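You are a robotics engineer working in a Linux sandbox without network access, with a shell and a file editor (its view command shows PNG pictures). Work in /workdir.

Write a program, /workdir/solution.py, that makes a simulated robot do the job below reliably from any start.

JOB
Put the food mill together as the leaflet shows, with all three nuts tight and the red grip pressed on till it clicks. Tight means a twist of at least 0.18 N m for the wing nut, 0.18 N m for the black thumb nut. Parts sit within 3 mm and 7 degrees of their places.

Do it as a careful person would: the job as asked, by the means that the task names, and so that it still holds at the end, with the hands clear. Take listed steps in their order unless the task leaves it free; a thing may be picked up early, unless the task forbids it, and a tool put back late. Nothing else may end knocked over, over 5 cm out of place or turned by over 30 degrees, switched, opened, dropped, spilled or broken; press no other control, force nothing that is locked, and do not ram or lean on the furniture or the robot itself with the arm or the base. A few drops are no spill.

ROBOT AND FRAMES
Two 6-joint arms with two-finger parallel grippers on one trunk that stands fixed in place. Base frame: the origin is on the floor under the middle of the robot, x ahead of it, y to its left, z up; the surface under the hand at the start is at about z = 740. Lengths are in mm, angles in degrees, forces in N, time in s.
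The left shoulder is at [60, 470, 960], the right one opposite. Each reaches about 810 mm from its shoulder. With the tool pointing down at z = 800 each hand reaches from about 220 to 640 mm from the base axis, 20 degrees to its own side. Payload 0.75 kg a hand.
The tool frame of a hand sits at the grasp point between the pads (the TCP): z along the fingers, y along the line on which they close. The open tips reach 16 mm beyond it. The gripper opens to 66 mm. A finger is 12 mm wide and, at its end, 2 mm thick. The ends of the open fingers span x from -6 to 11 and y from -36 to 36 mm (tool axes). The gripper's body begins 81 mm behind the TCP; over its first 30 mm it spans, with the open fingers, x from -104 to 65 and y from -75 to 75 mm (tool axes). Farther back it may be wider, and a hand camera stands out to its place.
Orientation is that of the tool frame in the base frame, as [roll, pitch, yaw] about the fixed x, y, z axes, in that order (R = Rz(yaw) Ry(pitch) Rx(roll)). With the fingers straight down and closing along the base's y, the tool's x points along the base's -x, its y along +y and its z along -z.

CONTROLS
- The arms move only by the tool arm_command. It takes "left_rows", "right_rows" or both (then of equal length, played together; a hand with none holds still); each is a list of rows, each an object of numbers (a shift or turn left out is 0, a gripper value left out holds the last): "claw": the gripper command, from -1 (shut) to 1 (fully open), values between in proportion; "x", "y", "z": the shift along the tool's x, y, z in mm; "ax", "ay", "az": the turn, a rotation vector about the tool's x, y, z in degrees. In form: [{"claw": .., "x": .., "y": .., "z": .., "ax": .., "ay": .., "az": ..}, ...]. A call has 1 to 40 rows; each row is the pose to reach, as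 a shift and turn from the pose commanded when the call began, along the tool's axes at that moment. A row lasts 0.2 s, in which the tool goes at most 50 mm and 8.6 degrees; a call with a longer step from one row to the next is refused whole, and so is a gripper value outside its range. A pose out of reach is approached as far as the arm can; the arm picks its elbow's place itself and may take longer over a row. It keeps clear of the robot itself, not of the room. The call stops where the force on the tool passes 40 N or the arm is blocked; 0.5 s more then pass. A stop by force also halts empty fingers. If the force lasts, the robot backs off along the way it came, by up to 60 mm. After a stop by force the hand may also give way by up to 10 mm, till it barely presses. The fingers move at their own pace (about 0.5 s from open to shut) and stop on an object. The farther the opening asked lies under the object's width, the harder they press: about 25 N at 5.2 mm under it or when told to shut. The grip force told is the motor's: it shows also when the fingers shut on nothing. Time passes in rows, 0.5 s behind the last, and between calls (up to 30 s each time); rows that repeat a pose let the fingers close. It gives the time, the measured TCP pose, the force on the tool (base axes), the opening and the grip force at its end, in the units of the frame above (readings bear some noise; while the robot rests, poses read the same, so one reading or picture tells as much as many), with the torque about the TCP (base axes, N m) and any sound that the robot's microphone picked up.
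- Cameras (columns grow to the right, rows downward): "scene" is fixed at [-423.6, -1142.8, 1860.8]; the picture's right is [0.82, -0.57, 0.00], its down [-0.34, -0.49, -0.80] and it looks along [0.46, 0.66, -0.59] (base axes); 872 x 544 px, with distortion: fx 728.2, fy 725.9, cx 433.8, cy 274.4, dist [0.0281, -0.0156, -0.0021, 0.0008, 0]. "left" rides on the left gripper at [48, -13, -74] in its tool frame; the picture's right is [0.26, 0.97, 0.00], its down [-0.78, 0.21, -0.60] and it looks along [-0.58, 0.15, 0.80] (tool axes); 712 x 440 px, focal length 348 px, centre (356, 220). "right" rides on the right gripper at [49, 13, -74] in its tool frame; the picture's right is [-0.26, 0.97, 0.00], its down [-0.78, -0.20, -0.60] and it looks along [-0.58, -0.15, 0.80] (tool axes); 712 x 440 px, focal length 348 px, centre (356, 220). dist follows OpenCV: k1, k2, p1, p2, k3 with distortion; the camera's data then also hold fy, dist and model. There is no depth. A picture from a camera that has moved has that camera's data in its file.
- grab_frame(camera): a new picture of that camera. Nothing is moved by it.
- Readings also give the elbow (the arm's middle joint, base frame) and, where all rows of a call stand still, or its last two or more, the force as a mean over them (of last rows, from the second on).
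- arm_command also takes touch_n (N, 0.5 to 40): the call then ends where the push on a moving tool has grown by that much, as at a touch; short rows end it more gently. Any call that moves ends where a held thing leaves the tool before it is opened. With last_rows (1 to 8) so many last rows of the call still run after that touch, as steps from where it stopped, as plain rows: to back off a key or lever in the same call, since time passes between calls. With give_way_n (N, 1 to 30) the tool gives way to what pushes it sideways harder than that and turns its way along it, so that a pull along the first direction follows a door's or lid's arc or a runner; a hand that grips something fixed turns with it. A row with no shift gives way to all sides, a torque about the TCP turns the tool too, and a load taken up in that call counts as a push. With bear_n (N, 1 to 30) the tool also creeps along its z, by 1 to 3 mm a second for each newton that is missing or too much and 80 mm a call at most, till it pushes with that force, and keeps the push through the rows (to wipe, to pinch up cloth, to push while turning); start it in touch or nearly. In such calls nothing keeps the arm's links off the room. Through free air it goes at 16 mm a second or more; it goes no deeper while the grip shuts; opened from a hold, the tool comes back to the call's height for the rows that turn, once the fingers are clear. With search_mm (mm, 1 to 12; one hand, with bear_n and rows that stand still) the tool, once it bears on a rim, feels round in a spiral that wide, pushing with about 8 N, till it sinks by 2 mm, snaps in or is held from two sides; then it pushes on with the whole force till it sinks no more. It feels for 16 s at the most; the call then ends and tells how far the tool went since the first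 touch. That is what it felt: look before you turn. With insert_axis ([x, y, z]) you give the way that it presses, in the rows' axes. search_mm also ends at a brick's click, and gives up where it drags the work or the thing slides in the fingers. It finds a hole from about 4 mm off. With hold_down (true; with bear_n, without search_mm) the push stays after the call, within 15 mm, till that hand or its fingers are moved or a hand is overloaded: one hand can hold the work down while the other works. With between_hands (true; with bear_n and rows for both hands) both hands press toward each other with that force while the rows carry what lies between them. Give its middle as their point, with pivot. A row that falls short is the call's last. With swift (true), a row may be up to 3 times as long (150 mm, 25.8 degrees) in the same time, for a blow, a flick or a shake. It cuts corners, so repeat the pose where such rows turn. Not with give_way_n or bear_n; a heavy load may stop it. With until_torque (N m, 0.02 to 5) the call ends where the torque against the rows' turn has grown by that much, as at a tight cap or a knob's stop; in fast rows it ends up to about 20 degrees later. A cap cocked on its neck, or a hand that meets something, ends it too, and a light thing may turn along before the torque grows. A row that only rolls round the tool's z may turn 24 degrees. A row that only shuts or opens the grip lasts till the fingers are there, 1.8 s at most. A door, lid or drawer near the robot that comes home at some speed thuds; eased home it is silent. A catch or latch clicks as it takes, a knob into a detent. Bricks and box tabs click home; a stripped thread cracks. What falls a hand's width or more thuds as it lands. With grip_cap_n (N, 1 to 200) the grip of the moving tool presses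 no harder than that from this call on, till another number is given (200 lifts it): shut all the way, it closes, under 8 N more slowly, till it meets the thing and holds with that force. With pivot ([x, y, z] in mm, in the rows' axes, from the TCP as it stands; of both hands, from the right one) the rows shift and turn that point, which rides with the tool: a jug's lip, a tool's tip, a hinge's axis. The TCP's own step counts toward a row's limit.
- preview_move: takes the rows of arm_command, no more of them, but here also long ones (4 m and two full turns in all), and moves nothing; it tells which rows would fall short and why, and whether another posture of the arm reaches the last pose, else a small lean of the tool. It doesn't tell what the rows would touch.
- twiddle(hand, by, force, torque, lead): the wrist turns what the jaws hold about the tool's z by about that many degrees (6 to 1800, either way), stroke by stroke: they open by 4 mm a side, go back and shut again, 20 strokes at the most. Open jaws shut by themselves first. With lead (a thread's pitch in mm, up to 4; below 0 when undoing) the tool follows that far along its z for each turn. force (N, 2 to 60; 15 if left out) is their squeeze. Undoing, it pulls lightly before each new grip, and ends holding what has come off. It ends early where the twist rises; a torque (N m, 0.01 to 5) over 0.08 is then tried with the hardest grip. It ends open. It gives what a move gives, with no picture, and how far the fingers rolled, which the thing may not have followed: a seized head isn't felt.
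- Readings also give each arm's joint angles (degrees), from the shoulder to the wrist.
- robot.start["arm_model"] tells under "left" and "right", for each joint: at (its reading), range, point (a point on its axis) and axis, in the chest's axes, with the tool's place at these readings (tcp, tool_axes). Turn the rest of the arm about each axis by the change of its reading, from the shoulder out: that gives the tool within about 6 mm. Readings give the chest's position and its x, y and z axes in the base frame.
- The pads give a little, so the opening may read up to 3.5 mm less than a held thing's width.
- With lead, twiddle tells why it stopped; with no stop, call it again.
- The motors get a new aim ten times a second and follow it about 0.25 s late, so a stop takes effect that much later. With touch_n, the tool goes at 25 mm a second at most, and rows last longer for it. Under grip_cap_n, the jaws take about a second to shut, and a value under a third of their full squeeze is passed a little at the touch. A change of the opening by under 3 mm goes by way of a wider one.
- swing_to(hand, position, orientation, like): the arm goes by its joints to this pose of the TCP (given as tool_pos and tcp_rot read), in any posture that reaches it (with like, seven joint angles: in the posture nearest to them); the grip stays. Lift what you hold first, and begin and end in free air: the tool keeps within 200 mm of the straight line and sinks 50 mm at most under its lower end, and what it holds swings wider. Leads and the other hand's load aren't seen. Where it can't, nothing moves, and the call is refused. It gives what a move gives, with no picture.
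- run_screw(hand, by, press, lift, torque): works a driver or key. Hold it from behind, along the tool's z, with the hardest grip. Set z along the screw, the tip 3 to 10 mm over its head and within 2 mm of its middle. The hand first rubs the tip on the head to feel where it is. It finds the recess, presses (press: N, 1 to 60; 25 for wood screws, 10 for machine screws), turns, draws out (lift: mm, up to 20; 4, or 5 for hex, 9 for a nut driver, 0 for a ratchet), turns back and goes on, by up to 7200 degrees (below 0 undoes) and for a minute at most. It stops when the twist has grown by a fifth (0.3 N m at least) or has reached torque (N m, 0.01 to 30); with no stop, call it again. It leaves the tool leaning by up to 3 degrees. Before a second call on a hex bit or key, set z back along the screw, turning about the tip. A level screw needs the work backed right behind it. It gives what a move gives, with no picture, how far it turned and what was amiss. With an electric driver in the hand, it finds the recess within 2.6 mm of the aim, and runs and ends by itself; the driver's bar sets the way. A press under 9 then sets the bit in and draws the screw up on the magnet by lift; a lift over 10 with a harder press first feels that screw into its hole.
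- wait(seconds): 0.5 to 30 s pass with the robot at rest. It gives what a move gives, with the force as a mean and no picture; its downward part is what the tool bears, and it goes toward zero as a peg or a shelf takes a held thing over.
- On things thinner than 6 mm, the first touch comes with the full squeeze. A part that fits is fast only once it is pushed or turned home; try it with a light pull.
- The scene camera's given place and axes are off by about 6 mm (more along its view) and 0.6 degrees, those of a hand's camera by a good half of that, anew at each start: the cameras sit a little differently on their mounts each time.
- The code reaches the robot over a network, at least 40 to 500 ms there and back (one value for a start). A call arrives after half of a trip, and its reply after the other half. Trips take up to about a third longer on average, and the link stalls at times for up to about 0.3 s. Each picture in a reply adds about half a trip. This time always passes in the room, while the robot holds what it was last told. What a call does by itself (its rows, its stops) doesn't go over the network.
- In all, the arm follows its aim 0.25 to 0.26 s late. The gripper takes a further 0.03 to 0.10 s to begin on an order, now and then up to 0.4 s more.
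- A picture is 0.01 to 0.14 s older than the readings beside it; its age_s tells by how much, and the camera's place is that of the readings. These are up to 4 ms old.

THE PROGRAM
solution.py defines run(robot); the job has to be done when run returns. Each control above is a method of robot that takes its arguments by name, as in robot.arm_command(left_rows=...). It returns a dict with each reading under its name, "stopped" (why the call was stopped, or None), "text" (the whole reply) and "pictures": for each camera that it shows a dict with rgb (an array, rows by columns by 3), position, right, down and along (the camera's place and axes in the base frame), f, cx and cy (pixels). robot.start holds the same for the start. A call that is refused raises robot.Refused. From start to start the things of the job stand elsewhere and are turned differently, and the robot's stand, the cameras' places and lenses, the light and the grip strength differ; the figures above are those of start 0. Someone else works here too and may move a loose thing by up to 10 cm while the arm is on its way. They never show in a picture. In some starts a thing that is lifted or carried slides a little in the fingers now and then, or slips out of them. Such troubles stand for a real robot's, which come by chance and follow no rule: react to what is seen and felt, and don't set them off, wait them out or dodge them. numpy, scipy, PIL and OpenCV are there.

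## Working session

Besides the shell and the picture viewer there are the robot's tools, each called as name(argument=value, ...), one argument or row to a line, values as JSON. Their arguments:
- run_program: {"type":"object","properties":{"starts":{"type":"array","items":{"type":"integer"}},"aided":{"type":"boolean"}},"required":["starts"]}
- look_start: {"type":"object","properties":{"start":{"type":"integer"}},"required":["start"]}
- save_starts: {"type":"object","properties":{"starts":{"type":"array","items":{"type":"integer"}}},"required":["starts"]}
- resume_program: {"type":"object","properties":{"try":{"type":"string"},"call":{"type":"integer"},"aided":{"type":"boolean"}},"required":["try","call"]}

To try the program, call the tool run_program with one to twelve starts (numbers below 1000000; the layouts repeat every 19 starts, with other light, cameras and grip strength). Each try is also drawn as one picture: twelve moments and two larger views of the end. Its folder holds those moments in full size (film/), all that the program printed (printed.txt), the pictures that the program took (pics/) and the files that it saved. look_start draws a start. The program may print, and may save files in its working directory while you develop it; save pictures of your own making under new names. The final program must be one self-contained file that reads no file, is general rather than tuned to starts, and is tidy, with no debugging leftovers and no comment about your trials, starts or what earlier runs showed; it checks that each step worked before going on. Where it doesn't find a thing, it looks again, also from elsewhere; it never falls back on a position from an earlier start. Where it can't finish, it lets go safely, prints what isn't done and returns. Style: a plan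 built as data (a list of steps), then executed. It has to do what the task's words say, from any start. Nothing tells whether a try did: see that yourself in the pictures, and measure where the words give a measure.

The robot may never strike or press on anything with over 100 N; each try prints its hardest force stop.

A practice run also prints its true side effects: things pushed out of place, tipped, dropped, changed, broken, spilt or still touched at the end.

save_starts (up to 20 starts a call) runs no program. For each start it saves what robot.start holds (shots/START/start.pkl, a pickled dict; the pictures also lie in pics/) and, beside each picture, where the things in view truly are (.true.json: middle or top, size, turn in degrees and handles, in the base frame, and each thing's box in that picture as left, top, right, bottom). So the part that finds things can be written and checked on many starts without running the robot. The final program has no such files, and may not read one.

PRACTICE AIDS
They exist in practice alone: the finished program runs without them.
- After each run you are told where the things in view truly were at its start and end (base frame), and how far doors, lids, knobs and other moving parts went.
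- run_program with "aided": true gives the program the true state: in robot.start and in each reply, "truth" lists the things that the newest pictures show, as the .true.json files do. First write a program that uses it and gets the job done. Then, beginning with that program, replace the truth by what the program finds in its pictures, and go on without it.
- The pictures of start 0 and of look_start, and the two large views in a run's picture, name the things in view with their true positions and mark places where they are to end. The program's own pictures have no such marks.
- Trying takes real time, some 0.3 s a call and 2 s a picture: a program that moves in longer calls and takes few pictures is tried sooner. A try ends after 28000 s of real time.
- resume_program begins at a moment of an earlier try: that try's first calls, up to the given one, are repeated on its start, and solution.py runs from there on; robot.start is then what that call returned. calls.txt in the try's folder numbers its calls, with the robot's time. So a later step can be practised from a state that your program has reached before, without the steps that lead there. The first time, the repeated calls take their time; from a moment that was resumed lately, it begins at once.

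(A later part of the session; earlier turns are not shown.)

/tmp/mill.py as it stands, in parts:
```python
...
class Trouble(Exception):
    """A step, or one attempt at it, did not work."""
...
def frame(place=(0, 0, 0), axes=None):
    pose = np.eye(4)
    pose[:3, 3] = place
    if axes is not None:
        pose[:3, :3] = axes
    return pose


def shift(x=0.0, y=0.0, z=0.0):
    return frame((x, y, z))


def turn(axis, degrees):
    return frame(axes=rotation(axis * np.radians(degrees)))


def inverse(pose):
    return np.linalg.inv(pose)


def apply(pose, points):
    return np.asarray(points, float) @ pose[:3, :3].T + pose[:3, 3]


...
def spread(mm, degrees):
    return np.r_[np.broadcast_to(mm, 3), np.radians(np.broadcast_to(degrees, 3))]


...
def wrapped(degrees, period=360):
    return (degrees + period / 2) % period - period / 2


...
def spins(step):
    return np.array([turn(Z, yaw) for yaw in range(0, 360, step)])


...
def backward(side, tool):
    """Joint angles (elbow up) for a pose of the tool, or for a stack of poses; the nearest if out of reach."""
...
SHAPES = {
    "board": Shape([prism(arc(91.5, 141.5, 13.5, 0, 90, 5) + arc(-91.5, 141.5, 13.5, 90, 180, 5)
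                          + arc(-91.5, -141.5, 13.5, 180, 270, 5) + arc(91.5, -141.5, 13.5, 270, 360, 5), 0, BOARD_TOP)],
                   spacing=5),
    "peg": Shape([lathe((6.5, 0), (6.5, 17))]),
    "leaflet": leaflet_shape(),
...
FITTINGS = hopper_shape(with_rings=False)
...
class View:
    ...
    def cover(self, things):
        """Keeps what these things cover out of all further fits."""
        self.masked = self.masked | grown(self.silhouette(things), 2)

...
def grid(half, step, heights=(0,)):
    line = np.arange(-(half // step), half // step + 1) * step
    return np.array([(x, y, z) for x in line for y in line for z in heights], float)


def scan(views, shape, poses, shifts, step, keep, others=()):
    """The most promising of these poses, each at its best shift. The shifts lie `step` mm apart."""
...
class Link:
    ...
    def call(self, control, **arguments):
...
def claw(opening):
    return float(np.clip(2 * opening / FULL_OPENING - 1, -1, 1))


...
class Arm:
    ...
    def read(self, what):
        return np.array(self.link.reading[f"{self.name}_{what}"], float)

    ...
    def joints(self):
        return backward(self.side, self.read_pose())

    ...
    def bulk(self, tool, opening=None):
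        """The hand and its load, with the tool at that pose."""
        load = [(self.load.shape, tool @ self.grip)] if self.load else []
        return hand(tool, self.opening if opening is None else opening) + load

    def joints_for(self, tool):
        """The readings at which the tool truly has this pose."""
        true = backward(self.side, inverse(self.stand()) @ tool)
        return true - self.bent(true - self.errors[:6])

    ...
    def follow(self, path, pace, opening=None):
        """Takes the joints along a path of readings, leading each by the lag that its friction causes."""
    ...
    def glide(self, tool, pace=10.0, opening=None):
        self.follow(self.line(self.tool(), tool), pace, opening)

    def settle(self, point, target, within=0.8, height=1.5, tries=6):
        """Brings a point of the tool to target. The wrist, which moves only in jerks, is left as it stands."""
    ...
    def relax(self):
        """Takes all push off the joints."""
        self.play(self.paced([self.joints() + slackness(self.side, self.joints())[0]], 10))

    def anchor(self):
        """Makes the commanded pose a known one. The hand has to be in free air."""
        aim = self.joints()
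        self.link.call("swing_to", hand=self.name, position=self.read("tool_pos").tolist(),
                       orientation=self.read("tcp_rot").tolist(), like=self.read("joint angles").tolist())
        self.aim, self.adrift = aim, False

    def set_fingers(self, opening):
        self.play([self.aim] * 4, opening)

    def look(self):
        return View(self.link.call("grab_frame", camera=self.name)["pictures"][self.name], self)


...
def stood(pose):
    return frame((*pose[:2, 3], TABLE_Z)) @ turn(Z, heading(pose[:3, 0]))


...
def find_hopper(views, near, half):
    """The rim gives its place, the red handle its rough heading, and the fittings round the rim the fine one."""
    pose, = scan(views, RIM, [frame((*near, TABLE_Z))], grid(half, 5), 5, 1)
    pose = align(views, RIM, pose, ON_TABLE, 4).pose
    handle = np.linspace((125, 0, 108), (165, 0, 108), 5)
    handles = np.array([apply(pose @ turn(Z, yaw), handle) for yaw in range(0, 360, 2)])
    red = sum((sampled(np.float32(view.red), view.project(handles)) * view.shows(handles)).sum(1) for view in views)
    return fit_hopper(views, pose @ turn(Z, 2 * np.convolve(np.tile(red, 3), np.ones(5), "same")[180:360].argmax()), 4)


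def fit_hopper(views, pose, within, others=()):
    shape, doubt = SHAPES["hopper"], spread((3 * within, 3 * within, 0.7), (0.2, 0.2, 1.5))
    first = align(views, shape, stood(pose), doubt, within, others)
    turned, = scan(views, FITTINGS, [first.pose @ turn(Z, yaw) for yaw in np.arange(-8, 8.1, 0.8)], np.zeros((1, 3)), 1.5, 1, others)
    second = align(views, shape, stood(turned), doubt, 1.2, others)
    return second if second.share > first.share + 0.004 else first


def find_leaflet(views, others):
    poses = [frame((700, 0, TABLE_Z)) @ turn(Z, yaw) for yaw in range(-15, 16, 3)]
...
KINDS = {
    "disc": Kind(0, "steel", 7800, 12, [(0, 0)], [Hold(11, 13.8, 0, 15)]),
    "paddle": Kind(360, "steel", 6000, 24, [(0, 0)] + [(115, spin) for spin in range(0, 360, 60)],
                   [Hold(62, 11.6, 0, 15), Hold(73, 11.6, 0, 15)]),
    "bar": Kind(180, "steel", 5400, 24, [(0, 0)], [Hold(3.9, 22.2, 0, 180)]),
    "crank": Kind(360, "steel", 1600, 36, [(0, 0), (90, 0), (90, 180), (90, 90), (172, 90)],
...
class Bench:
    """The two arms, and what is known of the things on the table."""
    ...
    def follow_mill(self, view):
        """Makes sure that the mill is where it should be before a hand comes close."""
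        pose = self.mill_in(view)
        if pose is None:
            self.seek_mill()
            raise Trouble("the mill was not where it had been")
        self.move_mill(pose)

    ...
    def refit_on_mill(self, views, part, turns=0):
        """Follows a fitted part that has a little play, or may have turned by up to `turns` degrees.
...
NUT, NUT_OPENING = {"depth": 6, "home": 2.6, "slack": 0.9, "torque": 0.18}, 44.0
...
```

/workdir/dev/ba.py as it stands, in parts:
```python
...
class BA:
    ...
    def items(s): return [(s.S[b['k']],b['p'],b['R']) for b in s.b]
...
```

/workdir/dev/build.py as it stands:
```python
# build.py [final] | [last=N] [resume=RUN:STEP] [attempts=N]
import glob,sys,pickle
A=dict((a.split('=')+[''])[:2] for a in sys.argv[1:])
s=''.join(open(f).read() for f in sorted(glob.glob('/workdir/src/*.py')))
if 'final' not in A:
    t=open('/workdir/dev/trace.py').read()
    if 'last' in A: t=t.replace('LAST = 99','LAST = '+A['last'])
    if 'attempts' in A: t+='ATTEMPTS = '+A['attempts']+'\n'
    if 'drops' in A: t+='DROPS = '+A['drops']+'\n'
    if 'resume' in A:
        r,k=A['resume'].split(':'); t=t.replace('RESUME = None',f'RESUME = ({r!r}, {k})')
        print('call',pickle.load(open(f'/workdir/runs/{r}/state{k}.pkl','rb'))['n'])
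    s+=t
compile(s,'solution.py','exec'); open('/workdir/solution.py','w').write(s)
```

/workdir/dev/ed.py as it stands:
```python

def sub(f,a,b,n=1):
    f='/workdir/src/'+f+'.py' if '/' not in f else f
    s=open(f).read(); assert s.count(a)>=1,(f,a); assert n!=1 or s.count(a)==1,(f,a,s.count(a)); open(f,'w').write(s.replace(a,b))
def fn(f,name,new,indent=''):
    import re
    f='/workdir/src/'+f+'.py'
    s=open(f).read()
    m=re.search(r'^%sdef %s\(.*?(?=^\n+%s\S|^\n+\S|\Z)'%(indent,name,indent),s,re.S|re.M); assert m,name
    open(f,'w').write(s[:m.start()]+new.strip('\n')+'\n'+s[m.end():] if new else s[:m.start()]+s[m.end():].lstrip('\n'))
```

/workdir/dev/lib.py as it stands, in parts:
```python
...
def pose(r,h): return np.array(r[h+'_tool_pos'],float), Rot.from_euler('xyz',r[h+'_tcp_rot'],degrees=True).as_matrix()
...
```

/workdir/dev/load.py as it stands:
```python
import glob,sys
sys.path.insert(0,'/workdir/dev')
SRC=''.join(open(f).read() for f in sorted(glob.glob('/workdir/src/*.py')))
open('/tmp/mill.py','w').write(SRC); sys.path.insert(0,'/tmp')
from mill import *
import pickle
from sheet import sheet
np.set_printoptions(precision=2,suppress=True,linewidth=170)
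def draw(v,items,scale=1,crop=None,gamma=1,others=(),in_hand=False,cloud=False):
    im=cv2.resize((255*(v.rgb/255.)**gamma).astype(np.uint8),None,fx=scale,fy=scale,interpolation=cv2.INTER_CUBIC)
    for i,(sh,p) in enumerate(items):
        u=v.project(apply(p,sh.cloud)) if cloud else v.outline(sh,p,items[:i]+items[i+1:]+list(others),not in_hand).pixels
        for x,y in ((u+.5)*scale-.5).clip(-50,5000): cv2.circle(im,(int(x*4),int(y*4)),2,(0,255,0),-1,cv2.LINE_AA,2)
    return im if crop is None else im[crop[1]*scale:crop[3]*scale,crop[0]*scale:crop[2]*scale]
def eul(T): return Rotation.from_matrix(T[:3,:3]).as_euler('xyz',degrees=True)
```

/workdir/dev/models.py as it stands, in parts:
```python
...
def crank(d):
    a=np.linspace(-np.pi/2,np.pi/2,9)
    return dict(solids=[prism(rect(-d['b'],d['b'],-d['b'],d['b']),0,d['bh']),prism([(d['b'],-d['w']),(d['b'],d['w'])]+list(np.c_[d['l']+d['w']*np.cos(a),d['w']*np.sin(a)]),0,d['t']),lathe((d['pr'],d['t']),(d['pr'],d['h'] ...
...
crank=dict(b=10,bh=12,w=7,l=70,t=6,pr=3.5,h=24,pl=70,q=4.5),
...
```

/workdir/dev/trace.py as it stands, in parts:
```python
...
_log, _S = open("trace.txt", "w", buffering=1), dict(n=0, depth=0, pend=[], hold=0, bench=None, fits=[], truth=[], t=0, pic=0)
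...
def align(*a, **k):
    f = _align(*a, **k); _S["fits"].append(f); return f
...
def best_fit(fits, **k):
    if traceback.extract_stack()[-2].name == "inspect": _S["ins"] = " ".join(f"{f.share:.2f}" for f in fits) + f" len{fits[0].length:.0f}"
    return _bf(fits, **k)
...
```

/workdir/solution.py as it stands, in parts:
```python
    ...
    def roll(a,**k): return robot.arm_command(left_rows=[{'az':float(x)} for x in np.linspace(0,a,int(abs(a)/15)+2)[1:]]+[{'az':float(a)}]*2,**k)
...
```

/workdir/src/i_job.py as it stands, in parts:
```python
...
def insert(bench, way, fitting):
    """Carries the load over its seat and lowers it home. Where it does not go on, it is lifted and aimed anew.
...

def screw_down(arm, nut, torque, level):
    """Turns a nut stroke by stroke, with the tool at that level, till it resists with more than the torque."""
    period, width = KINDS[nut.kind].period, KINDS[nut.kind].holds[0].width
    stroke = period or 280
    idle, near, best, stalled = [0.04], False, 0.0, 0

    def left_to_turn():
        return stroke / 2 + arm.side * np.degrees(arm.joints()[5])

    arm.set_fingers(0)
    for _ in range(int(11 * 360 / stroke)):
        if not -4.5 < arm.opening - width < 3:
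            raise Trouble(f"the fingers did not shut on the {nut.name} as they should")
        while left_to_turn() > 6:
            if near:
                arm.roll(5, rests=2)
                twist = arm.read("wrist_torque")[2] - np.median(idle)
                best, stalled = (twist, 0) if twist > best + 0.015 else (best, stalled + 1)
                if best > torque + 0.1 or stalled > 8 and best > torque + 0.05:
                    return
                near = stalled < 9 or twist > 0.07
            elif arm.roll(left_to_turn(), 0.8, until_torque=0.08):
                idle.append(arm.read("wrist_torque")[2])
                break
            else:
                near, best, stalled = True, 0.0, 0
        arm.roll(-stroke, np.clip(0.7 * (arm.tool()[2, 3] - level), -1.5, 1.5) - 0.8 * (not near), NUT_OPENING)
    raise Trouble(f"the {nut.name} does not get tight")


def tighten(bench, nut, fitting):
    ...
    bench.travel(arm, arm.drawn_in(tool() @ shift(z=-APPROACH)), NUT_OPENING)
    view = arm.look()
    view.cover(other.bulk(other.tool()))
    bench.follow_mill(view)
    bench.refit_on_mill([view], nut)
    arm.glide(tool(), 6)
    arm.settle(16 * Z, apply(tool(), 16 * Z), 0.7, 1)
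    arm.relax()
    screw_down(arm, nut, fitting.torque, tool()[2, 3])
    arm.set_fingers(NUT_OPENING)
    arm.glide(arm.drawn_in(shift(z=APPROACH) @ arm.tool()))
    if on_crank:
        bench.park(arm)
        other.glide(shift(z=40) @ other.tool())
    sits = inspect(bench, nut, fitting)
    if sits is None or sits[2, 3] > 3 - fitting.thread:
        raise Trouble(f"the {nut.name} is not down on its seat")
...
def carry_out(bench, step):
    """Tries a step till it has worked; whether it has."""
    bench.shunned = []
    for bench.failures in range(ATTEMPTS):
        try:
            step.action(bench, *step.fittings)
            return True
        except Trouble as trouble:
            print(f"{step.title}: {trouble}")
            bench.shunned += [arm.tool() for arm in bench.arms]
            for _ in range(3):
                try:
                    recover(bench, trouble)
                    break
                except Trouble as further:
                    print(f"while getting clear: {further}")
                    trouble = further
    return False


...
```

```bash
cd /workdir && python dev/build.py && cat >> solution.py <<'E'
def run(robot):
    st = pickle.load(open("/workdir/runs/038_start169/state10.pkl", "rb")); d = pickle.load(open("/workdir/runs/038_start169/ov/0526.pkl", "rb"))
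    robot.start["pictures"] = {h: dict(position=[0, 0, 0], right=X, down=Y, along=Z) for h in SIDES}
    bench = _S["bench"] = Bench(robot); bench.top = st["top"]
    for n, (p, f) in st["things"].items(): bench.things[n].pose, bench.things[n].fitted = d["things"][n], f
    for a, s in zip(bench.arms, st["arms"]): a.errors, _, _, a.given_mount = s
    arm, other = bench.arms; nut = bench.things["thumb nut"]; nut.fitted = True; crank = bench.things["crank"]
    crank.pose = crank.pose @ turn(Z, 67); nut.pose = shift(z=-5) @ nut.pose
    robot.arm_command(left_rows=[{'az':float(a)} for a in np.linspace(0,280,20)[1:]]); bench.link.call("arm_command", left_rows=[{"claw": claw(44)}] * 4)
    arm.anchor()
    def n():
        T = {t['name']: t for t in _S["truth"]}
        try: return f"n {(T['black thumb nut']['yaw'] - T['mill crank']['yaw']) % 360:.0f}"
        except KeyError: return "n ?"
    trials = [(0, 0, 40), (0, 0, 40)] + [(x, z, w) for w in (130, 40) for x, z in ((-2, 0), (0, 0), (2, 0), (4, 0), (0, -2.5), (2, -2.5), (0, 2))]
    for x, z, w in trials:
        def tool():
            tools = frame((*nut.pose[:2, 3], crank.pose[2, 3] + 14.2 + 19.5 + z)) @ spins(10) @ DOWN @ shift(x=-x)
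            wrists = -arm.side * np.degrees(backward(arm.side, tools)[:, 5] - arm.errors[5])
            return tools[abs(wrapped(wrists + w)).argmin()]
        arm.glide(shift(z=APPROACH) @ arm.tool()); arm.anchor()
        j = arm.joints_for(shift(z=APPROACH) @ tool()); arm.follow(list(np.linspace(arm.joints(), j, 6)), 20)
        view = arm.look(); view.cover(other.bulk(other.tool())); bench.follow_mill(view); bench.refit_on_mill([view], nut)
        print("  ", n())
        arm.glide(tool(), 6); arm.settle(16 * Z, apply(tool(), 16 * Z), 0.7, 1); arm.relax(); arm.set_fingers(0)
        off = (inverse(arm.tool()) @ nut.pose)[:3, 3]; T, O = [], []
        try:
            for k in range(26):
                arm.roll(5, rests=2); T.append(arm.read("wrist_torque")[2]); O.append(arm.opening)
                if arm.opening < 23: break
        except Trouble as e: print(e)
        print(f"x{x} z{z} w{w} off {off} best3 {np.convolve(T, np.ones(3) / 3).max():.2f} |", *[round(100 * t) for t in T], f"o {min(O):.1f}-{max(O):.1f}")
        arm.set_fingers(44)
E
```

```text
(no output)
```

resume_program(
  try="038_start169",
  call=546,
  aided=true,
)

```text
start 169: the program crashed; ended at 1704 s after 213 calls; force stops 0; side effects: none; picture: runs/042_start169/film.png
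truly, at the start (base frame, mm): food mill hopper middle [476.0, 50.0, 806.0], turned -90.0 degrees; sieve disc middle [453.0, 276.0, 758.0], turned -135.0 degrees; mill paddle middle [587.0, 257.0, 800.0], turned 179.0 degrees; spacer sleeve middle [322.0, 472.0, 761.0], turned -39.0 degrees; bridge bar middle [570.0, -323.0, 752.0], turned 98.0 degrees; mill crank middle [386.0, -181.0, 761.0], turned -99.0 degrees; wing nut middle [555.0, -121.0, 757.0], turned 1.0 degrees; wing nut middle [503.0, -79.0, 746.0], turned -3.0 degrees; black thumb nut middle [433.0, -115.0, 757.0], turned 20.0 degrees; red crank grip middle [474.0, -394.0, 759.0], turned -89.0 degrees; blue drying board middle [468.0, -204.0, 744.0], turned -87.0 degrees; blue drying board middle [479.0, 306.0, 753.0], turned -91.0 degrees
truly, at the end (base frame, mm): food mill hopper middle [407.0, 70.0, 806.0], turned -102.0 degrees; sieve disc middle [369.0, 78.0, 794.0], turned -163.0 degrees; mill paddle middle [369.0, 79.0, 838.0], turned -174.0 degrees; spacer sleeve middle [370.0, 79.0, 830.0], turned -24.0 degrees; bridge bar middle [370.0, 78.0, 856.0], turned -102.0 degrees; mill crank middle [376.0, 46.0, 876.0], turned -78.0 degrees; wing nut middle [391.0, 182.0, 868.0], turned -38.0 degrees; wing nut middle [348.0, -25.0, 868.0], turned -101.0 degrees; black thumb nut middle [369.0, 79.0, 886.0], turned -52.0 degrees; red crank grip middle [474.0, -394.0, 759.0], turned -89.0 degrees; blue drying board middle [479.0, 306.0, 753.0], turned -91.0 degrees
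   n 120
x0 z0 w40 off [-0.  -0.1 21.3] best3 0.28 | 17 16 14 23 24 21 21 16 12 12 22 27 26 26 30 23 28 32 21 20 13 12 17 0 o 21.0-25.0
   n 59
x0 z0 w40 off [-0.6 -0.  19.6] best3 0.26 | 1 8 14 9 24 23 27 27 25 16 17 28 12 o 22.6-25.1
   n 55
x-2 z0 w130 off [-1.8  0.1 19.4] best3 0.26 | 22 22 7 10 12 9 35 33 8 o 21.4-24.7
   n 49
x0 z0 w130 off [-0.6  0.3 19.2] best3 0.23 | 10 23 25 22 5 12 15 15 23 0 o 22.2-24.7
   n 45
x2 z0 w130 off [ 3.2  0.2 18.6] best3 0.25 | 18 25 14 10 16 26 21 16 27 11 12 21 26 25 25 12 13 21 16 3 o 21.9-25.1
   n 38
x4 z0 w130 off [ 3.5 -0.3 19.4] best3 0.29 | 13 30 22 22 21 12 11 22 25 26 21 16 14 16 23 24 30 22 14 12 18 28 31 28 15 27 o 24.2-25.2
   n 31
x0 z-2.5 w130 off [ 0.4 -0.1 18.1] best3 0.27 | 6 5 18 23 27 23 5 8 19 3 20 30 30 4 o 22.0-25.1
Traceback (most recent call last):
  File "solution.py", line 2532, in run
    view = arm.look(); view.cover(other.bulk(other.tool())); bench.follow_mill(view); bench.refit_on_mill([view], nut)
                                                             ~~~~~~~~~~~~~~~~~^^^^^^
  File "solution.py", line 2420, in w
    try: r = fn(*a, **k)
             ~~^^^^^^^^^
  File "solution.py", line 1443, in follow_mill
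    raise Trouble("the mill was not where it had been")
<run_path>.Trouble: the mill was not where it had been
```

```bash
cd /workdir && cat $(ls -d runs/04*_start169 | tail -1)/printed.txt | cut -c1-170
```

```text
   n 120
x0 z0 w40 off [-0.  -0.1 21.3] best3 0.28 | 17 16 14 23 24 21 21 16 12 12 22 27 26 26 30 23 28 32 21 20 13 12 17 0 o 21.0-25.0
   n 59
x0 z0 w40 off [-0.6 -0.  19.6] best3 0.26 | 1 8 14 9 24 23 27 27 25 16 17 28 12 o 22.6-25.1
   n 55
x-2 z0 w130 off [-1.8  0.1 19.4] best3 0.26 | 22 22 7 10 12 9 35 33 8 o 21.4-24.7
   n 49
x0 z0 w130 off [-0.6  0.3 19.2] best3 0.23 | 10 23 25 22 5 12 15 15 23 0 o 22.2-24.7
   n 45
x2 z0 w130 off [ 3.2  0.2 18.6] best3 0.25 | 18 25 14 10 16 26 21 16 27 11 12 21 26 25 25 12 13 21 16 3 o 21.9-25.1
   n 38
x4 z0 w130 off [ 3.5 -0.3 19.4] best3 0.29 | 13 30 22 22 21 12 11 22 25 26 21 16 14 16 23 24 30 22 14 12 18 28 31 28 15 27 o 24.2-25.2
   n 31
x0 z-2.5 w130 off [ 0.4 -0.1 18.1] best3 0.27 | 6 5 18 23 27 23 5 8 19 3 20 30 30 4 o 22.0-25.1
Traceback (most recent call last):
  File "solution.py", line 2532, in run
    view = arm.look(); view.cover(other.bulk(other.tool())); bench.follow_mill(view); bench.refit_on_mill([view], nut)
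                                                             ~~~~~~~~~~~~~~~~~^^^^^^
  File "solution.py", line 2420, in w
    try: r = fn(*a, **k)
             ~~^^^^^^^^^
  File "solution.py", line 1443, in follow_mill
    raise Trouble("the mill was not where it had been")
<run_path>.Trouble: the mill was not where it had been
```

```bash
cd /workdir && export OMP_NUM_THREADS=1 OPENBLAS_NUM_THREADS=1 && python - <<'E'
import sys; sys.path.insert(0,'/workdir/dev')
from ed import *
fn('i_job','screw_down','''
def screw_down(arm, nut, level, torque, margin):
    """Turns a nut stroke by stroke, with the tool at that level, till it resists with well over the torque.

    The last of it goes in small steps, and the twist is the median of three readings, which scatter.
    Where the fingers slip on the nut before that, the torque has to be passed by the margin.
    """
    period, width = KINDS[nut.kind].period, KINDS[nut.kind].holds[0].width
    stroke, idle, readings = period or 280, [0.04], []

    def left_to_turn():
        return stroke / 2 + arm.side * np.degrees(arm.joints()[5])

    arm.set_fingers(0)
    for _ in range(int(11 * 360 / stroke)):
        if not -4.5 < arm.opening - width < 3:
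            raise Trouble(f"the fingers did not shut on the {nut.name} as they should")
        while left_to_turn() > 6:
            if readings:
                arm.roll(5, rests=2)
                readings.append(arm.read("wrist_torque")[2] - np.median(idle))
                twists = np.median([readings[:-2], readings[1:-1], readings[2:]], axis=0)
                stalled = arm.opening < width - 2.5 or twists.argmax() < len(twists) - 10
                if twists.max() > torque + (margin if stalled else 0.07):
                    return
                if stalled and twists.max() > 0.13:
                    raise Trouble(f"the fingers slip on the {nut.name}")
                readings = [] if stalled else readings
            elif arm.roll(left_to_turn(), 0.8, until_torque=0.08):
                idle.append(arm.read("wrist_torque")[2])
                break
            else:
                readings = [0.0, 0.0]
        arm.roll(-stroke, np.clip(0.7 * (arm.tool()[2, 3] - level), -1.5, 1.5) - 0.8 * (not readings), NUT_OPENING)
    raise Trouble(f"the {nut.name} does not get tight")
''')
sub('i_job','screw_down(arm, nut, fitting.torque, tool()[2, 3])','screw_down(arm, nut, tool()[2, 3], fitting.torque, max(0.04 - 0.01 * bench.failures, 0.01))')
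sub('i_job','''    """Tries a step till it has worked; whether it has."""
''','''    """Tries a step till it has worked; whether it has. Anything unforeseen counts as a failed attempt."""
''')
sub('i_job','        except Trouble as trouble:\n','        except Exception as trouble:\n')
sub('i_job','                except Trouble as further:\n','                except Exception as further:\n')
sub('e_survey','def fit_hopper(views, pose, within, others=()):\n    shape, doubt = SHAPES["hopper"], spread((3 * within, 3 * within, 0.7), (0.2, 0.2, 1.5))\n    first = align(views, shape, stood(pose), doubt, within, others)\n    turned, = scan(views, FITTINGS, [first.pose @ turn(Z, yaw) for yaw in np.arange(-8, 8.1, 0.8)], np.zeros((1, 3)), 1.5, 1, others)\n    second = align(views, shape, stood(turned), doubt, 1.2, others)\n    return second if second.share > first.share + 0.004 else first\n\n\n','')
sub('e_survey','''    return fit_hopper(views, pose @ turn(Z, 2 * np.convolve(np.tile(red, 3), np.ones(5), "same")[180:360].argmax()), 4)
''','''    pose = pose @ turn(Z, 2 * np.convolve(np.tile(red, 3), np.ones(5), "same")[180:360].argmax())
    shape, doubt = SHAPES["hopper"], spread((12, 12, 0.7), (0.2, 0.2, 1.5))
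    first = align(views, shape, stood(pose), doubt, 4)
    turned, = scan(views, FITTINGS, [first.pose @ turn(Z, yaw) for yaw in np.arange(-8, 8.1, 0.8)], grid(0, 1), 1.5, 1)
    return best_fit([first, align(views, shape, stood(turned), doubt, 1.2)], lead=0.004)
''')
E
grep -n "fit_hopper" src/*.py dev/trace.py; python dev/build.py; python -c "
import sys; sys.path.insert(0,'dev')
from load import *
print(grid(0,1))"; awk 'length>125{print FILENAME": "FNR": "length}' src/*.py | wc -l
```

```text
[[0. 0. 0.]]
30
```

run_program(
  starts=[176,177,178,179,180,181,182,183,184,185,186,187],
  aided=true,
)

```text
start 176: the program ran to its end; ended at 1252 s after 625 calls; force stops 0; side effects: none; picture: runs/043_start176/film.png
truly, at the start (base frame, mm): food mill hopper middle [476.0, 50.0, 806.0], turned -90.0 degrees; sieve disc middle [329.0, 289.0, 758.0], turned 122.0 degrees; mill paddle middle [395.0, 484.0, 791.0], turned -46.0 degrees; spacer sleeve middle [635.0, 286.0, 761.0], turned -41.0 degrees; bridge bar middle [388.0, -218.0, 753.0], turned -79.0 degrees; mill crank middle [300.0, 45.0, 752.0], turned 77.0 degrees; wing nut middle [663.0, -190.0, 748.0], turned 70.0 degrees; wing nut middle [469.0, -141.0, 757.0], turned -175.0 degrees; black thumb nut middle [500.0, -344.0, 748.0], turned -12.0 degrees; red crank grip middle [280.0, -149.0, 753.0], turned -88.0 degrees; blue drying board middle [456.0, -220.0, 744.0], turned -90.0 degrees; blue drying board middle [456.0, 320.0, 753.0], turned -90.0 degrees
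truly, at the end (base frame, mm): food mill hopper middle [410.0, 30.0, 806.0], turned -91.0 degrees; sieve disc middle [371.0, 32.0, 794.0], turned 151.0 degrees; mill paddle middle [371.0, 31.0, 838.0], turned -150.0 degrees; spacer sleeve middle [371.0, 31.0, 830.0], turned 13.0 degrees; bridge bar middle [372.0, 32.0, 856.0], turned -91.0 degrees; mill crank middle [391.0, 4.0, 876.0], turned -55.0 degrees; wing nut middle [374.0, 137.0, 868.0], turned 12.0 degrees; wing nut middle [368.0, -75.0, 868.0], turned 179.0 degrees; black thumb nut middle [371.0, 31.0, 886.0], turned -169.0 degrees; red crank grip middle [411.0, -24.0, 891.0], turned 173.0 degrees; blue drying board middle [456.0, 320.0, 753.0], turned -90.0 degrees
lay the disc in the hopper: something slipped out of the left hand
set the crank on the square: the crank is gone from the fingers
DONE 625 calls 1252 s, cpu 149

start 177: the program ran to its end; ended at 1601 s after 665 calls; force stops 0; side effects: none; picture: runs/043_start177/film.png
truly, at the start (base frame, mm): food mill hopper middle [409.0, 0.0, 806.0], turned 94.0 degrees; sieve disc middle [340.0, 241.0, 758.0], turned 90.0 degrees; mill paddle middle [390.0, 465.0, 791.0], turned -67.0 degrees; spacer sleeve middle [345.0, 319.0, 770.0], turned 145.0 degrees; bridge bar middle [635.0, -336.0, 751.0], turned -160.0 degrees; mill crank middle [612.0, -196.0, 761.0], turned -26.0 degrees; wing nut middle [296.0, -152.0, 746.0], turned 31.0 degrees; wing nut middle [341.0, -430.0, 748.0], turned -112.0 degrees; black thumb nut middle [463.0, -204.0, 757.0], turned 36.0 degrees; red crank grip middle [606.0, -87.0, 759.0], turned -152.0 degrees; blue drying board middle [456.0, -270.0, 744.0], turned -90.0 degrees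; blue drying board middle [496.0, 264.0, 753.0], turned -90.0 degrees
truly, at the end (base frame, mm): food mill hopper middle [370.0, 37.0, 806.0], turned 94.0 degrees; sieve disc middle [409.0, 39.0, 794.0], turned 129.0 degrees; mill paddle middle [408.0, 39.0, 838.0], turned 11.0 degrees; spacer sleeve middle [408.0, 40.0, 830.0], turned -102.0 degrees; bridge bar middle [408.0, 40.0, 856.0], turned -86.0 degrees; mill crank middle [375.0, 30.0, 876.0], turned -164.0 degrees; wing nut middle [401.0, 146.0, 868.0], turned 46.0 degrees; black thumb nut middle [407.0, 39.0, 887.0], turned 137.0 degrees; red crank grip middle [341.0, 21.0, 890.0], turned -120.0 degrees; blue drying board middle [456.0, -270.0, 744.0], turned -90.0 degrees
screw on the thumb nut: the fingers slip on the thumb nut
screw on the thumb nut: the fingers slip on the thumb nut
DONE 665 calls 1601 s, cpu 157

start 178: the program ran to its end; ended at 1405 s after 636 calls; force stops 0; side effects: none; picture: runs/043_start178/film.png
truly, at the start (base frame, mm): food mill hopper middle [510.0, 104.0, 806.0], turned -89.0 degrees; sieve disc middle [388.0, 413.0, 758.0], turned -172.0 degrees; mill paddle middle [642.0, 383.0, 800.0], turned 144.0 degrees; spacer sleeve middle [553.0, 460.0, 770.0], turned -65.0 degrees; bridge bar middle [474.0, -310.0, 750.0], turned -68.0 degrees; mill crank middle [369.0, -86.0, 761.0], turned -160.0 degrees; wing nut middle [600.0, -248.0, 757.0], turned -144.0 degrees; wing nut middle [634.0, -205.0, 757.0], turned 170.0 degrees; black thumb nut middle [621.0, -69.0, 754.0], turned 161.0 degrees; red crank grip middle [334.0, -200.0, 768.0], turned -24.0 degrees; blue drying board middle [492.0, -163.0, 744.0], turned -100.0 degrees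; blue drying board middle [520.0, 371.0, 753.0], turned -92.0 degrees
truly, at the end (base frame, mm): food mill hopper middle [438.0, 51.0, 806.0], turned -87.0 degrees; sieve disc middle [399.0, 49.0, 794.0], turned 146.0 degrees; mill paddle middle [399.0, 50.0, 838.0], turned 111.0 degrees; spacer sleeve middle [398.0, 50.0, 830.0], turned -115.0 degrees; bridge bar middle [400.0, 49.0, 856.0], turned 94.0 degrees; mill crank middle [368.0, 35.0, 876.0], turned -154.0 degrees; wing nut middle [405.0, -57.0, 868.0], turned 155.0 degrees; wing nut middle [394.0, 155.0, 868.0], turned -149.0 degrees; black thumb nut middle [398.0, 49.0, 887.0], turned 134.0 degrees; red crank grip middle [337.0, 19.0, 890.0], turned -14.0 degrees; blue drying board middle [520.0, 371.0, 753.0], turned -92.0 degrees
screw on the thumb nut: something slipped out of the right hand
DONE 636 calls 1405 s, cpu 154

start 179: the program ran to its end; ended at 1453 s after 676 calls; force stops 0; side effects: none; picture: runs/043_start179/film.png
truly, at the start (base frame, mm): food mill hopper middle [476.0, 0.0, 806.0], turned -90.0 degrees; sieve disc middle [448.0, 216.0, 758.0], turned -79.0 degrees; mill paddle middle [355.0, 384.0, 792.0], turned -149.0 degrees; spacer sleeve middle [485.0, 338.0, 770.0], turned -85.0 degrees; bridge bar middle [406.0, -407.0, 749.0], turned 15.0 degrees; mill crank middle [291.0, -189.0, 759.0], turned -64.0 degrees; wing nut middle [296.0, -103.0, 748.0], turned -7.0 degrees; wing nut middle [507.0, -143.0, 748.0], turned -169.0 degrees; black thumb nut middle [650.0, -215.0, 748.0], turned 160.0 degrees; red crank grip middle [601.0, -333.0, 768.0], turned 167.0 degrees; blue drying board middle [467.0, 265.0, 753.0], turned -82.0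 degrees; blue drying board middle [456.0, -270.0, 744.0], turned -90.0 degrees
truly, at the end (base frame, mm): food mill hopper middle [410.0, 21.0, 806.0], turned -97.0 degrees; sieve disc middle [371.0, 27.0, 794.0], turned -115.0 degrees; mill paddle middle [372.0, 27.0, 838.0], turned -139.0 degrees; spacer sleeve middle [372.0, 27.0, 830.0], turned -79.0 degrees; bridge bar middle [372.0, 27.0, 856.0], turned -97.0 degrees; mill crank middle [397.0, 3.0, 876.0], turned -44.0 degrees; wing nut middle [385.0, 131.0, 868.0], turned -86.0 degrees; wing nut middle [359.0, -79.0, 868.0], turned -167.0 degrees; black thumb nut middle [373.0, 26.0, 887.0], turned 163.0 degrees; red crank grip middle [422.0, -21.0, 890.0], turned -169.0 degrees; blue drying board middle [456.0, -270.0, 744.0], turned -90.0 degrees; blue drying board middle [467.0, 265.0, 753.0], turned -82.0 degrees
lay the disc in the hopper: something slipped out of the left hand
screw on the second wing nut: the second wing nut has slid too far in the fingers
DONE 676 calls 1453 s, cpu 161

start 180: the program ran to its end; ended at 1337 s after 582 calls; force stops 0; side effects: none; picture: runs/043_start180/film.png
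truly, at the start (base frame, mm): food mill hopper middle [516.0, 95.0, 806.0], turned -87.0 degrees; sieve disc middle [412.0, 327.0, 758.0], turned 32.0 degrees; mill paddle middle [609.0, 418.0, 800.0], turned 113.0 degrees; spacer sleeve middle [470.0, 433.0, 770.0], turned -174.0 degrees; bridge bar middle [579.0, -299.0, 751.0], turned -119.0 degrees; mill crank middle [694.0, -147.0, 758.0], turned 12.0 degrees; wing nut middle [619.0, -129.0, 757.0], turned 123.0 degrees; wing nut middle [558.0, -84.0, 757.0], turned -97.0 degrees; black thumb nut middle [322.0, -147.0, 748.0], turned 49.0 degrees; red crank grip middle [475.0, -352.0, 759.0], turned -131.0 degrees; blue drying board middle [531.0, 360.0, 753.0], turned -84.0 degrees
truly, at the end (base frame, mm): food mill hopper middle [444.0, 66.0, 806.0], turned -83.0 degrees; sieve disc middle [405.0, 61.0, 794.0], turned -8.0 degrees; mill paddle middle [405.0, 61.0, 838.0], turned -169.0 degrees; spacer sleeve middle [404.0, 61.0, 830.0], turned -140.0 degrees; bridge bar middle [405.0, 62.0, 856.0], turned -83.0 degrees; mill crank middle [372.0, 52.0, 876.0], turned -164.0 degrees; wing nut middle [417.0, -44.0, 868.0], turned 114.0 degrees; wing nut middle [393.0, 167.0, 868.0], turned -165.0 degrees; black thumb nut middle [405.0, 61.0, 886.0], turned -45.0 degrees; red crank grip middle [339.0, 42.0, 891.0], turned -117.0 degrees; blue drying board middle [531.0, 360.0, 753.0], turned -84.0 degrees
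DONE 582 calls 1337 s, cpu 133

start 181: the program ran to its end; ended at 1413 s after 621 calls; force stops 0; side effects: none; picture: runs/043_start181/film.png
truly, at the start (base frame, mm): food mill hopper middle [511.0, 14.0, 806.0], turned -91.0 degrees; sieve disc middle [381.0, 336.0, 758.0], turned 93.0 degrees; mill paddle middle [501.0, 247.0, 800.0], turned 176.0 degrees; spacer sleeve middle [341.0, 2.0, 761.0], turned -142.0 degrees; bridge bar middle [457.0, -338.0, 753.0], turned -173.0 degrees; mill crank middle [338.0, -170.0, 757.0], turned 108.0 degrees; wing nut middle [415.0, -403.0, 748.0], turned -21.0 degrees; wing nut middle [478.0, -141.0, 748.0], turned 83.0 degrees; black thumb nut middle [497.0, -437.0, 748.0], turned 64.0 degrees; red crank grip middle [535.0, -154.0, 759.0], turned 108.0 degrees; blue drying board middle [506.0, -270.0, 744.0], turned -90.0 degrees; blue drying board middle [503.0, 268.0, 753.0], turned -94.0 degrees
truly, at the end (base frame, mm): food mill hopper middle [431.0, 39.0, 806.0], turned -97.0 degrees; sieve disc middle [392.0, 43.0, 794.0], turned 57.0 degrees; mill paddle middle [392.0, 43.0, 838.0], turned 119.0 degrees; spacer sleeve middle [392.0, 43.0, 830.0], turned -176.0 degrees; bridge bar middle [392.0, 44.0, 856.0], turned 83.0 degrees; mill crank middle [411.0, 15.0, 876.0], turned -56.0 degrees; wing nut middle [405.0, 149.0, 868.0], turned -69.0 degrees; wing nut middle [380.0, -62.0, 868.0], turned 26.0 degrees; black thumb nut middle [392.0, 43.0, 886.0], turned 39.0 degrees; red crank grip middle [430.0, -13.0, 891.0], turned 126.0 degrees
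DONE 621 calls 1413 s, cpu 151

start 182: the program ran to its end; ended at 2027 s after 894 calls; force stops 0; side effects: none; picture: runs/043_start182/film.png
truly, at the start (base frame, mm): food mill hopper middle [514.0, 89.0, 806.0], turned 179.0 degrees; sieve disc middle [381.0, 422.0, 758.0], turned 146.0 degrees; mill paddle middle [606.0, 292.0, 800.0], turned -85.0 degrees; spacer sleeve middle [504.0, 543.0, 761.0], turned 112.0 degrees; bridge bar middle [395.0, -260.0, 753.0], turned 24.0 degrees; mill crank middle [609.0, -191.0, 761.0], turned 81.0 degrees; wing nut middle [294.0, -35.0, 748.0], turned -155.0 degrees; wing nut middle [404.0, -103.0, 757.0], turned 131.0 degrees; black thumb nut middle [581.0, -329.0, 748.0], turned -102.0 degrees; red crank grip middle [325.0, -96.0, 768.0], turned -128.0 degrees; blue drying board middle [456.0, -170.0, 744.0], turned -90.0 degrees
truly, at the end (base frame, mm): food mill hopper middle [426.0, 66.0, 806.0], turned -133.0 degrees; sieve disc middle [397.0, 93.0, 794.0], turned 94.0 degrees; mill paddle middle [397.0, 93.0, 838.0], turned 12.0 degrees; bridge bar middle [398.0, 93.0, 856.0], turned -133.0 degrees; mill crank middle [407.0, 61.0, 876.0], turned -73.0 degrees; wing nut middle [470.0, 170.0, 868.0], turned -89.0 degrees; wing nut middle [325.0, 15.0, 868.0], turned -28.0 degrees; black thumb nut middle [397.0, 93.0, 887.0], turned -3.0 degrees; red crank grip middle [417.0, 28.0, 890.0], turned -111.0 degrees; blue drying board middle [456.0, 370.0, 753.0], turned -90.0 degrees
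set the crank on the square: the crank did not go on to its seat
DONE 894 calls 2027 s, cpu 161

start 183: the program ran to its end; ended at 1362 s after 683 calls; force stops 0; side effects: none; picture: runs/043_start183/film.png
truly, at the start (base frame, mm): food mill hopper middle [439.0, 154.0, 806.0], turned -92.0 degrees; sieve disc middle [314.0, 368.0, 758.0], turned 9.0 degrees; mill paddle middle [564.0, 440.0, 800.0], turned 32.0 degrees; spacer sleeve middle [421.0, 452.0, 770.0], turned 13.0 degrees; bridge bar middle [423.0, -270.0, 750.0], turned -111.0 degrees; mill crank middle [408.0, -2.0, 759.0], turned -168.0 degrees; wing nut middle [486.0, -64.0, 757.0], turned -93.0 degrees; wing nut middle [589.0, -190.0, 757.0], turned -77.0 degrees; black thumb nut middle [280.0, -18.0, 748.0], turned -109.0 degrees; red crank grip middle [283.0, -95.0, 759.0], turned -37.0 degrees; blue drying board middle [457.0, 417.0, 753.0], turned -95.0 degrees; blue drying board middle [472.0, -117.0, 744.0], turned -93.0 degrees
truly, at the end (base frame, mm): food mill hopper middle [397.0, 103.0, 806.0], turned -93.0 degrees; sieve disc middle [358.0, 106.0, 794.0], turned -22.0 degrees; mill paddle middle [359.0, 105.0, 838.0], turned -147.0 degrees; spacer sleeve middle [359.0, 105.0, 830.0], turned 176.0 degrees; bridge bar middle [359.0, 104.0, 856.0], turned 86.0 degrees; mill crank middle [381.0, 78.0, 875.0], turned -52.0 degrees; wing nut middle [365.0, 211.0, 868.0], turned 134.0 degrees; wing nut middle [352.0, -1.0, 868.0], turned -64.0 degrees; black thumb nut middle [360.0, 104.0, 887.0], turned 6.0 degrees; red crank grip middle [403.0, 50.0, 889.0], turned -16.0 degrees; blue drying board middle [457.0, 417.0, 753.0], turned -95.0 degrees
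lay the bar over shaft and studs: the bar is gone from the fingers
lay the bar over shaft and studs: something slipped out of the right hand
DONE 683 calls 1362 s, cpu 159

start 184: the program ran to its end; ended at 1417 s after 642 calls; force stops 0; side effects: none; picture: runs/043_start184/film.png
truly, at the start (base frame, mm): food mill hopper middle [460.0, 8.0, 806.0], turned -95.0 degrees; sieve disc middle [280.0, 225.0, 758.0], turned -69.0 degrees; mill paddle middle [376.0, 414.0, 792.0], turned -151.0 degrees; spacer sleeve middle [548.0, 336.0, 770.0], turned 113.0 degrees; bridge bar middle [536.0, -440.0, 744.0], turned 24.0 degrees; mill crank middle [279.0, 2.0, 752.0], turned 103.0 degrees; wing nut middle [393.0, -277.0, 757.0], turned -59.0 degrees; wing nut middle [651.0, -314.0, 748.0], turned -83.0 degrees; black thumb nut middle [648.0, -256.0, 748.0], turned -58.0 degrees; red crank grip middle [270.0, -131.0, 759.0], turned 17.0 degrees; blue drying board middle [456.0, -270.0, 744.0], turned -90.0 degrees; blue drying board middle [443.0, 269.0, 753.0], turned -92.0 degrees
truly, at the end (base frame, mm): food mill hopper middle [418.0, 33.0, 806.0], turned -97.0 degrees; sieve disc middle [378.0, 37.0, 794.0], turned -92.0 degrees; mill paddle middle [379.0, 36.0, 838.0], turned -148.0 degrees; bridge bar middle [379.0, 37.0, 856.0], turned 83.0 degrees; mill crank middle [400.0, 10.0, 876.0], turned -52.0 degrees; wing nut middle [393.0, 143.0, 868.0], turned 147.0 degrees; wing nut middle [366.0, -68.0, 868.0], turned -67.0 degrees; black thumb nut middle [379.0, 36.0, 887.0], turned -73.0 degrees; red crank grip middle [421.0, -18.0, 890.0], turned -41.0 degrees; blue drying board middle [443.0, 269.0, 753.0], turned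 -92.0 degrees; blue drying board middle [456.0, -269.0, 744.0], turned -90.0 degrees
DONE 642 calls 1417 s, cpu 152

start 185: the program ran to its end; ended at 1467 s after 639 calls; force stops 0; side effects: none; picture: runs/043_start185/film.png
truly, at the start (base frame, mm): food mill hopper middle [445.0, 93.0, 806.0], turned -90.0 degrees; sieve disc middle [337.0, 364.0, 758.0], turned -94.0 degrees; mill paddle middle [586.0, 300.0, 800.0], turned -59.0 degrees; spacer sleeve middle [472.0, 446.0, 770.0], turned -39.0 degrees; bridge bar middle [619.0, -267.0, 753.0], turned 156.0 degrees; mill crank middle [321.0, -83.0, 759.0], turned -1.0 degrees; wing nut middle [369.0, -218.0, 757.0], turned 115.0 degrees; wing nut middle [552.0, -61.0, 752.0], turned 89.0 degrees; black thumb nut middle [515.0, -159.0, 757.0], turned 162.0 degrees; red crank grip middle [408.0, -108.0, 768.0], turned -169.0 degrees; blue drying board middle [483.0, -173.0, 744.0], turned -91.0 degrees; blue drying board middle [461.0, 358.0, 753.0], turned -88.0 degrees
truly, at the end (base frame, mm): food mill hopper middle [406.0, 90.0, 806.0], turned -88.0 degrees; sieve disc middle [367.0, 87.0, 794.0], turned -121.0 degrees; mill paddle middle [366.0, 88.0, 838.0], turned 42.0 degrees; spacer sleeve middle [367.0, 88.0, 830.0], turned 9.0 degrees; bridge bar middle [367.0, 88.0, 856.0], turned -88.0 degrees; mill crank middle [343.0, 63.0, 876.0], turned -133.0 degrees; wing nut middle [364.0, 195.0, 868.0], turned 36.0 degrees; wing nut middle [370.0, -17.0, 868.0], turned -121.0 degrees; black thumb nut middle [366.0, 88.0, 886.0], turned -167.0 degrees; red crank grip middle [319.0, 38.0, 891.0], turned -149.0 degrees; blue drying board middle [461.0, 358.0, 753.0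], turned -88.0 degrees
screw on the first wing nut: the mill was not where it had been
DONE 639 calls 1466 s, cpu 169

start 186: the program ran to its end; ended at 1315 s after 632 calls; force stops 0; side effects: none; picture: runs/043_start186/film.png
truly, at the start (base frame, mm): food mill hopper middle [476.0, 150.0, 806.0], turned -90.0 degrees; sieve disc middle [322.0, 369.0, 758.0], turned -149.0 degrees; mill paddle middle [573.0, 432.0, 800.0], turned 132.0 degrees; spacer sleeve middle [446.0, 292.0, 761.0], turned 89.0 degrees; bridge bar middle [549.0, -232.0, 752.0], turned -150.0 degrees; mill crank middle [541.0, -20.0, 761.0], turned 46.0 degrees; wing nut middle [401.0, -285.0, 748.0], turned -101.0 degrees; wing nut middle [331.0, -16.0, 757.0], turned -43.0 degrees; black thumb nut middle [378.0, -18.0, 757.0], turned -180.0 degrees; red crank grip middle [280.0, 48.0, 759.0], turned -133.0 degrees; blue drying board middle [456.0, -120.0, 744.0], turned -90.0 degrees
truly, at the end (base frame, mm): food mill hopper middle [392.0, 92.0, 806.0], turned -89.0 degrees; sieve disc middle [353.0, 90.0, 794.0], turned 167.0 degrees; mill paddle middle [353.0, 91.0, 838.0], turned -53.0 degrees; spacer sleeve middle [353.0, 91.0, 830.0], turned -102.0 degrees; bridge bar middle [354.0, 92.0, 856.0], turned -89.0 degrees; mill crank middle [376.0, 67.0, 876.0], turned -48.0 degrees; wing nut middle [356.0, -14.0, 868.0], turned 165.0 degrees; wing nut middle [352.0, 198.0, 868.0], turned 126.0 degrees; black thumb nut middle [354.0, 92.0, 887.0], turned 174.0 degrees; red crank grip middle [399.0, 42.0, 892.0], turned -107.0 degrees; blue drying board middle [456.0, 420.0, 753.0], turned -90.0 degrees
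DONE 632 calls 1315 s, cpu 158

start 187: the program ran to its end; ended at 1269 s after 613 calls; force stops 0; side effects: none; picture: runs/043_start187/film.png
truly, at the start (base frame, mm): food mill hopper middle [526.0, 0.0, 806.0], turned -90.0 degrees; sieve disc middle [430.0, 192.0, 758.0], turned -14.0 degrees; mill paddle middle [532.0, 445.0, 791.0], turned 176.0 degrees; spacer sleeve middle [605.0, 351.0, 770.0], turned -106.0 degrees; bridge bar middle [520.0, -337.0, 753.0], turned -3.0 degrees; mill crank middle [551.0, -237.0, 761.0], turned -91.0 degrees; wing nut middle [364.0, -55.0, 748.0], turned 100.0 degrees; wing nut middle [669.0, -185.0, 757.0], turned -85.0 degrees; black thumb nut middle [590.0, -456.0, 748.0], turned 14.0 degrees; red crank grip middle [413.0, -260.0, 768.0], turned 120.0 degrees; blue drying board middle [524.0, -267.0, 744.0], turned -93.0 degrees; blue drying board middle [506.0, 270.0, 753.0], turned -90.0 degrees
truly, at the end (base frame, mm): food mill hopper middle [443.0, -42.0, 806.0], turned -85.0 degrees; sieve disc middle [404.0, -47.0, 794.0], turned 171.0 degrees; mill paddle middle [403.0, -48.0, 838.0], turned 77.0 degrees; spacer sleeve middle [403.0, -48.0, 830.0], turned 146.0 degrees; bridge bar middle [404.0, -47.0, 856.0], turned 95.0 degrees; mill crank middle [369.0, -43.0, 876.0], turned 172.0 degrees; wing nut middle [395.0, 60.0, 868.0], turned -69.0 degrees; black thumb nut middle [402.0, -47.0, 887.0], turned -101.0 degrees; red crank grip middle [335.0, -38.0, 890.0], turned 140.0 degrees
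stand the hopper within reach: the first wing nut has moved
DONE 613 calls 1269 s, cpu 146
```

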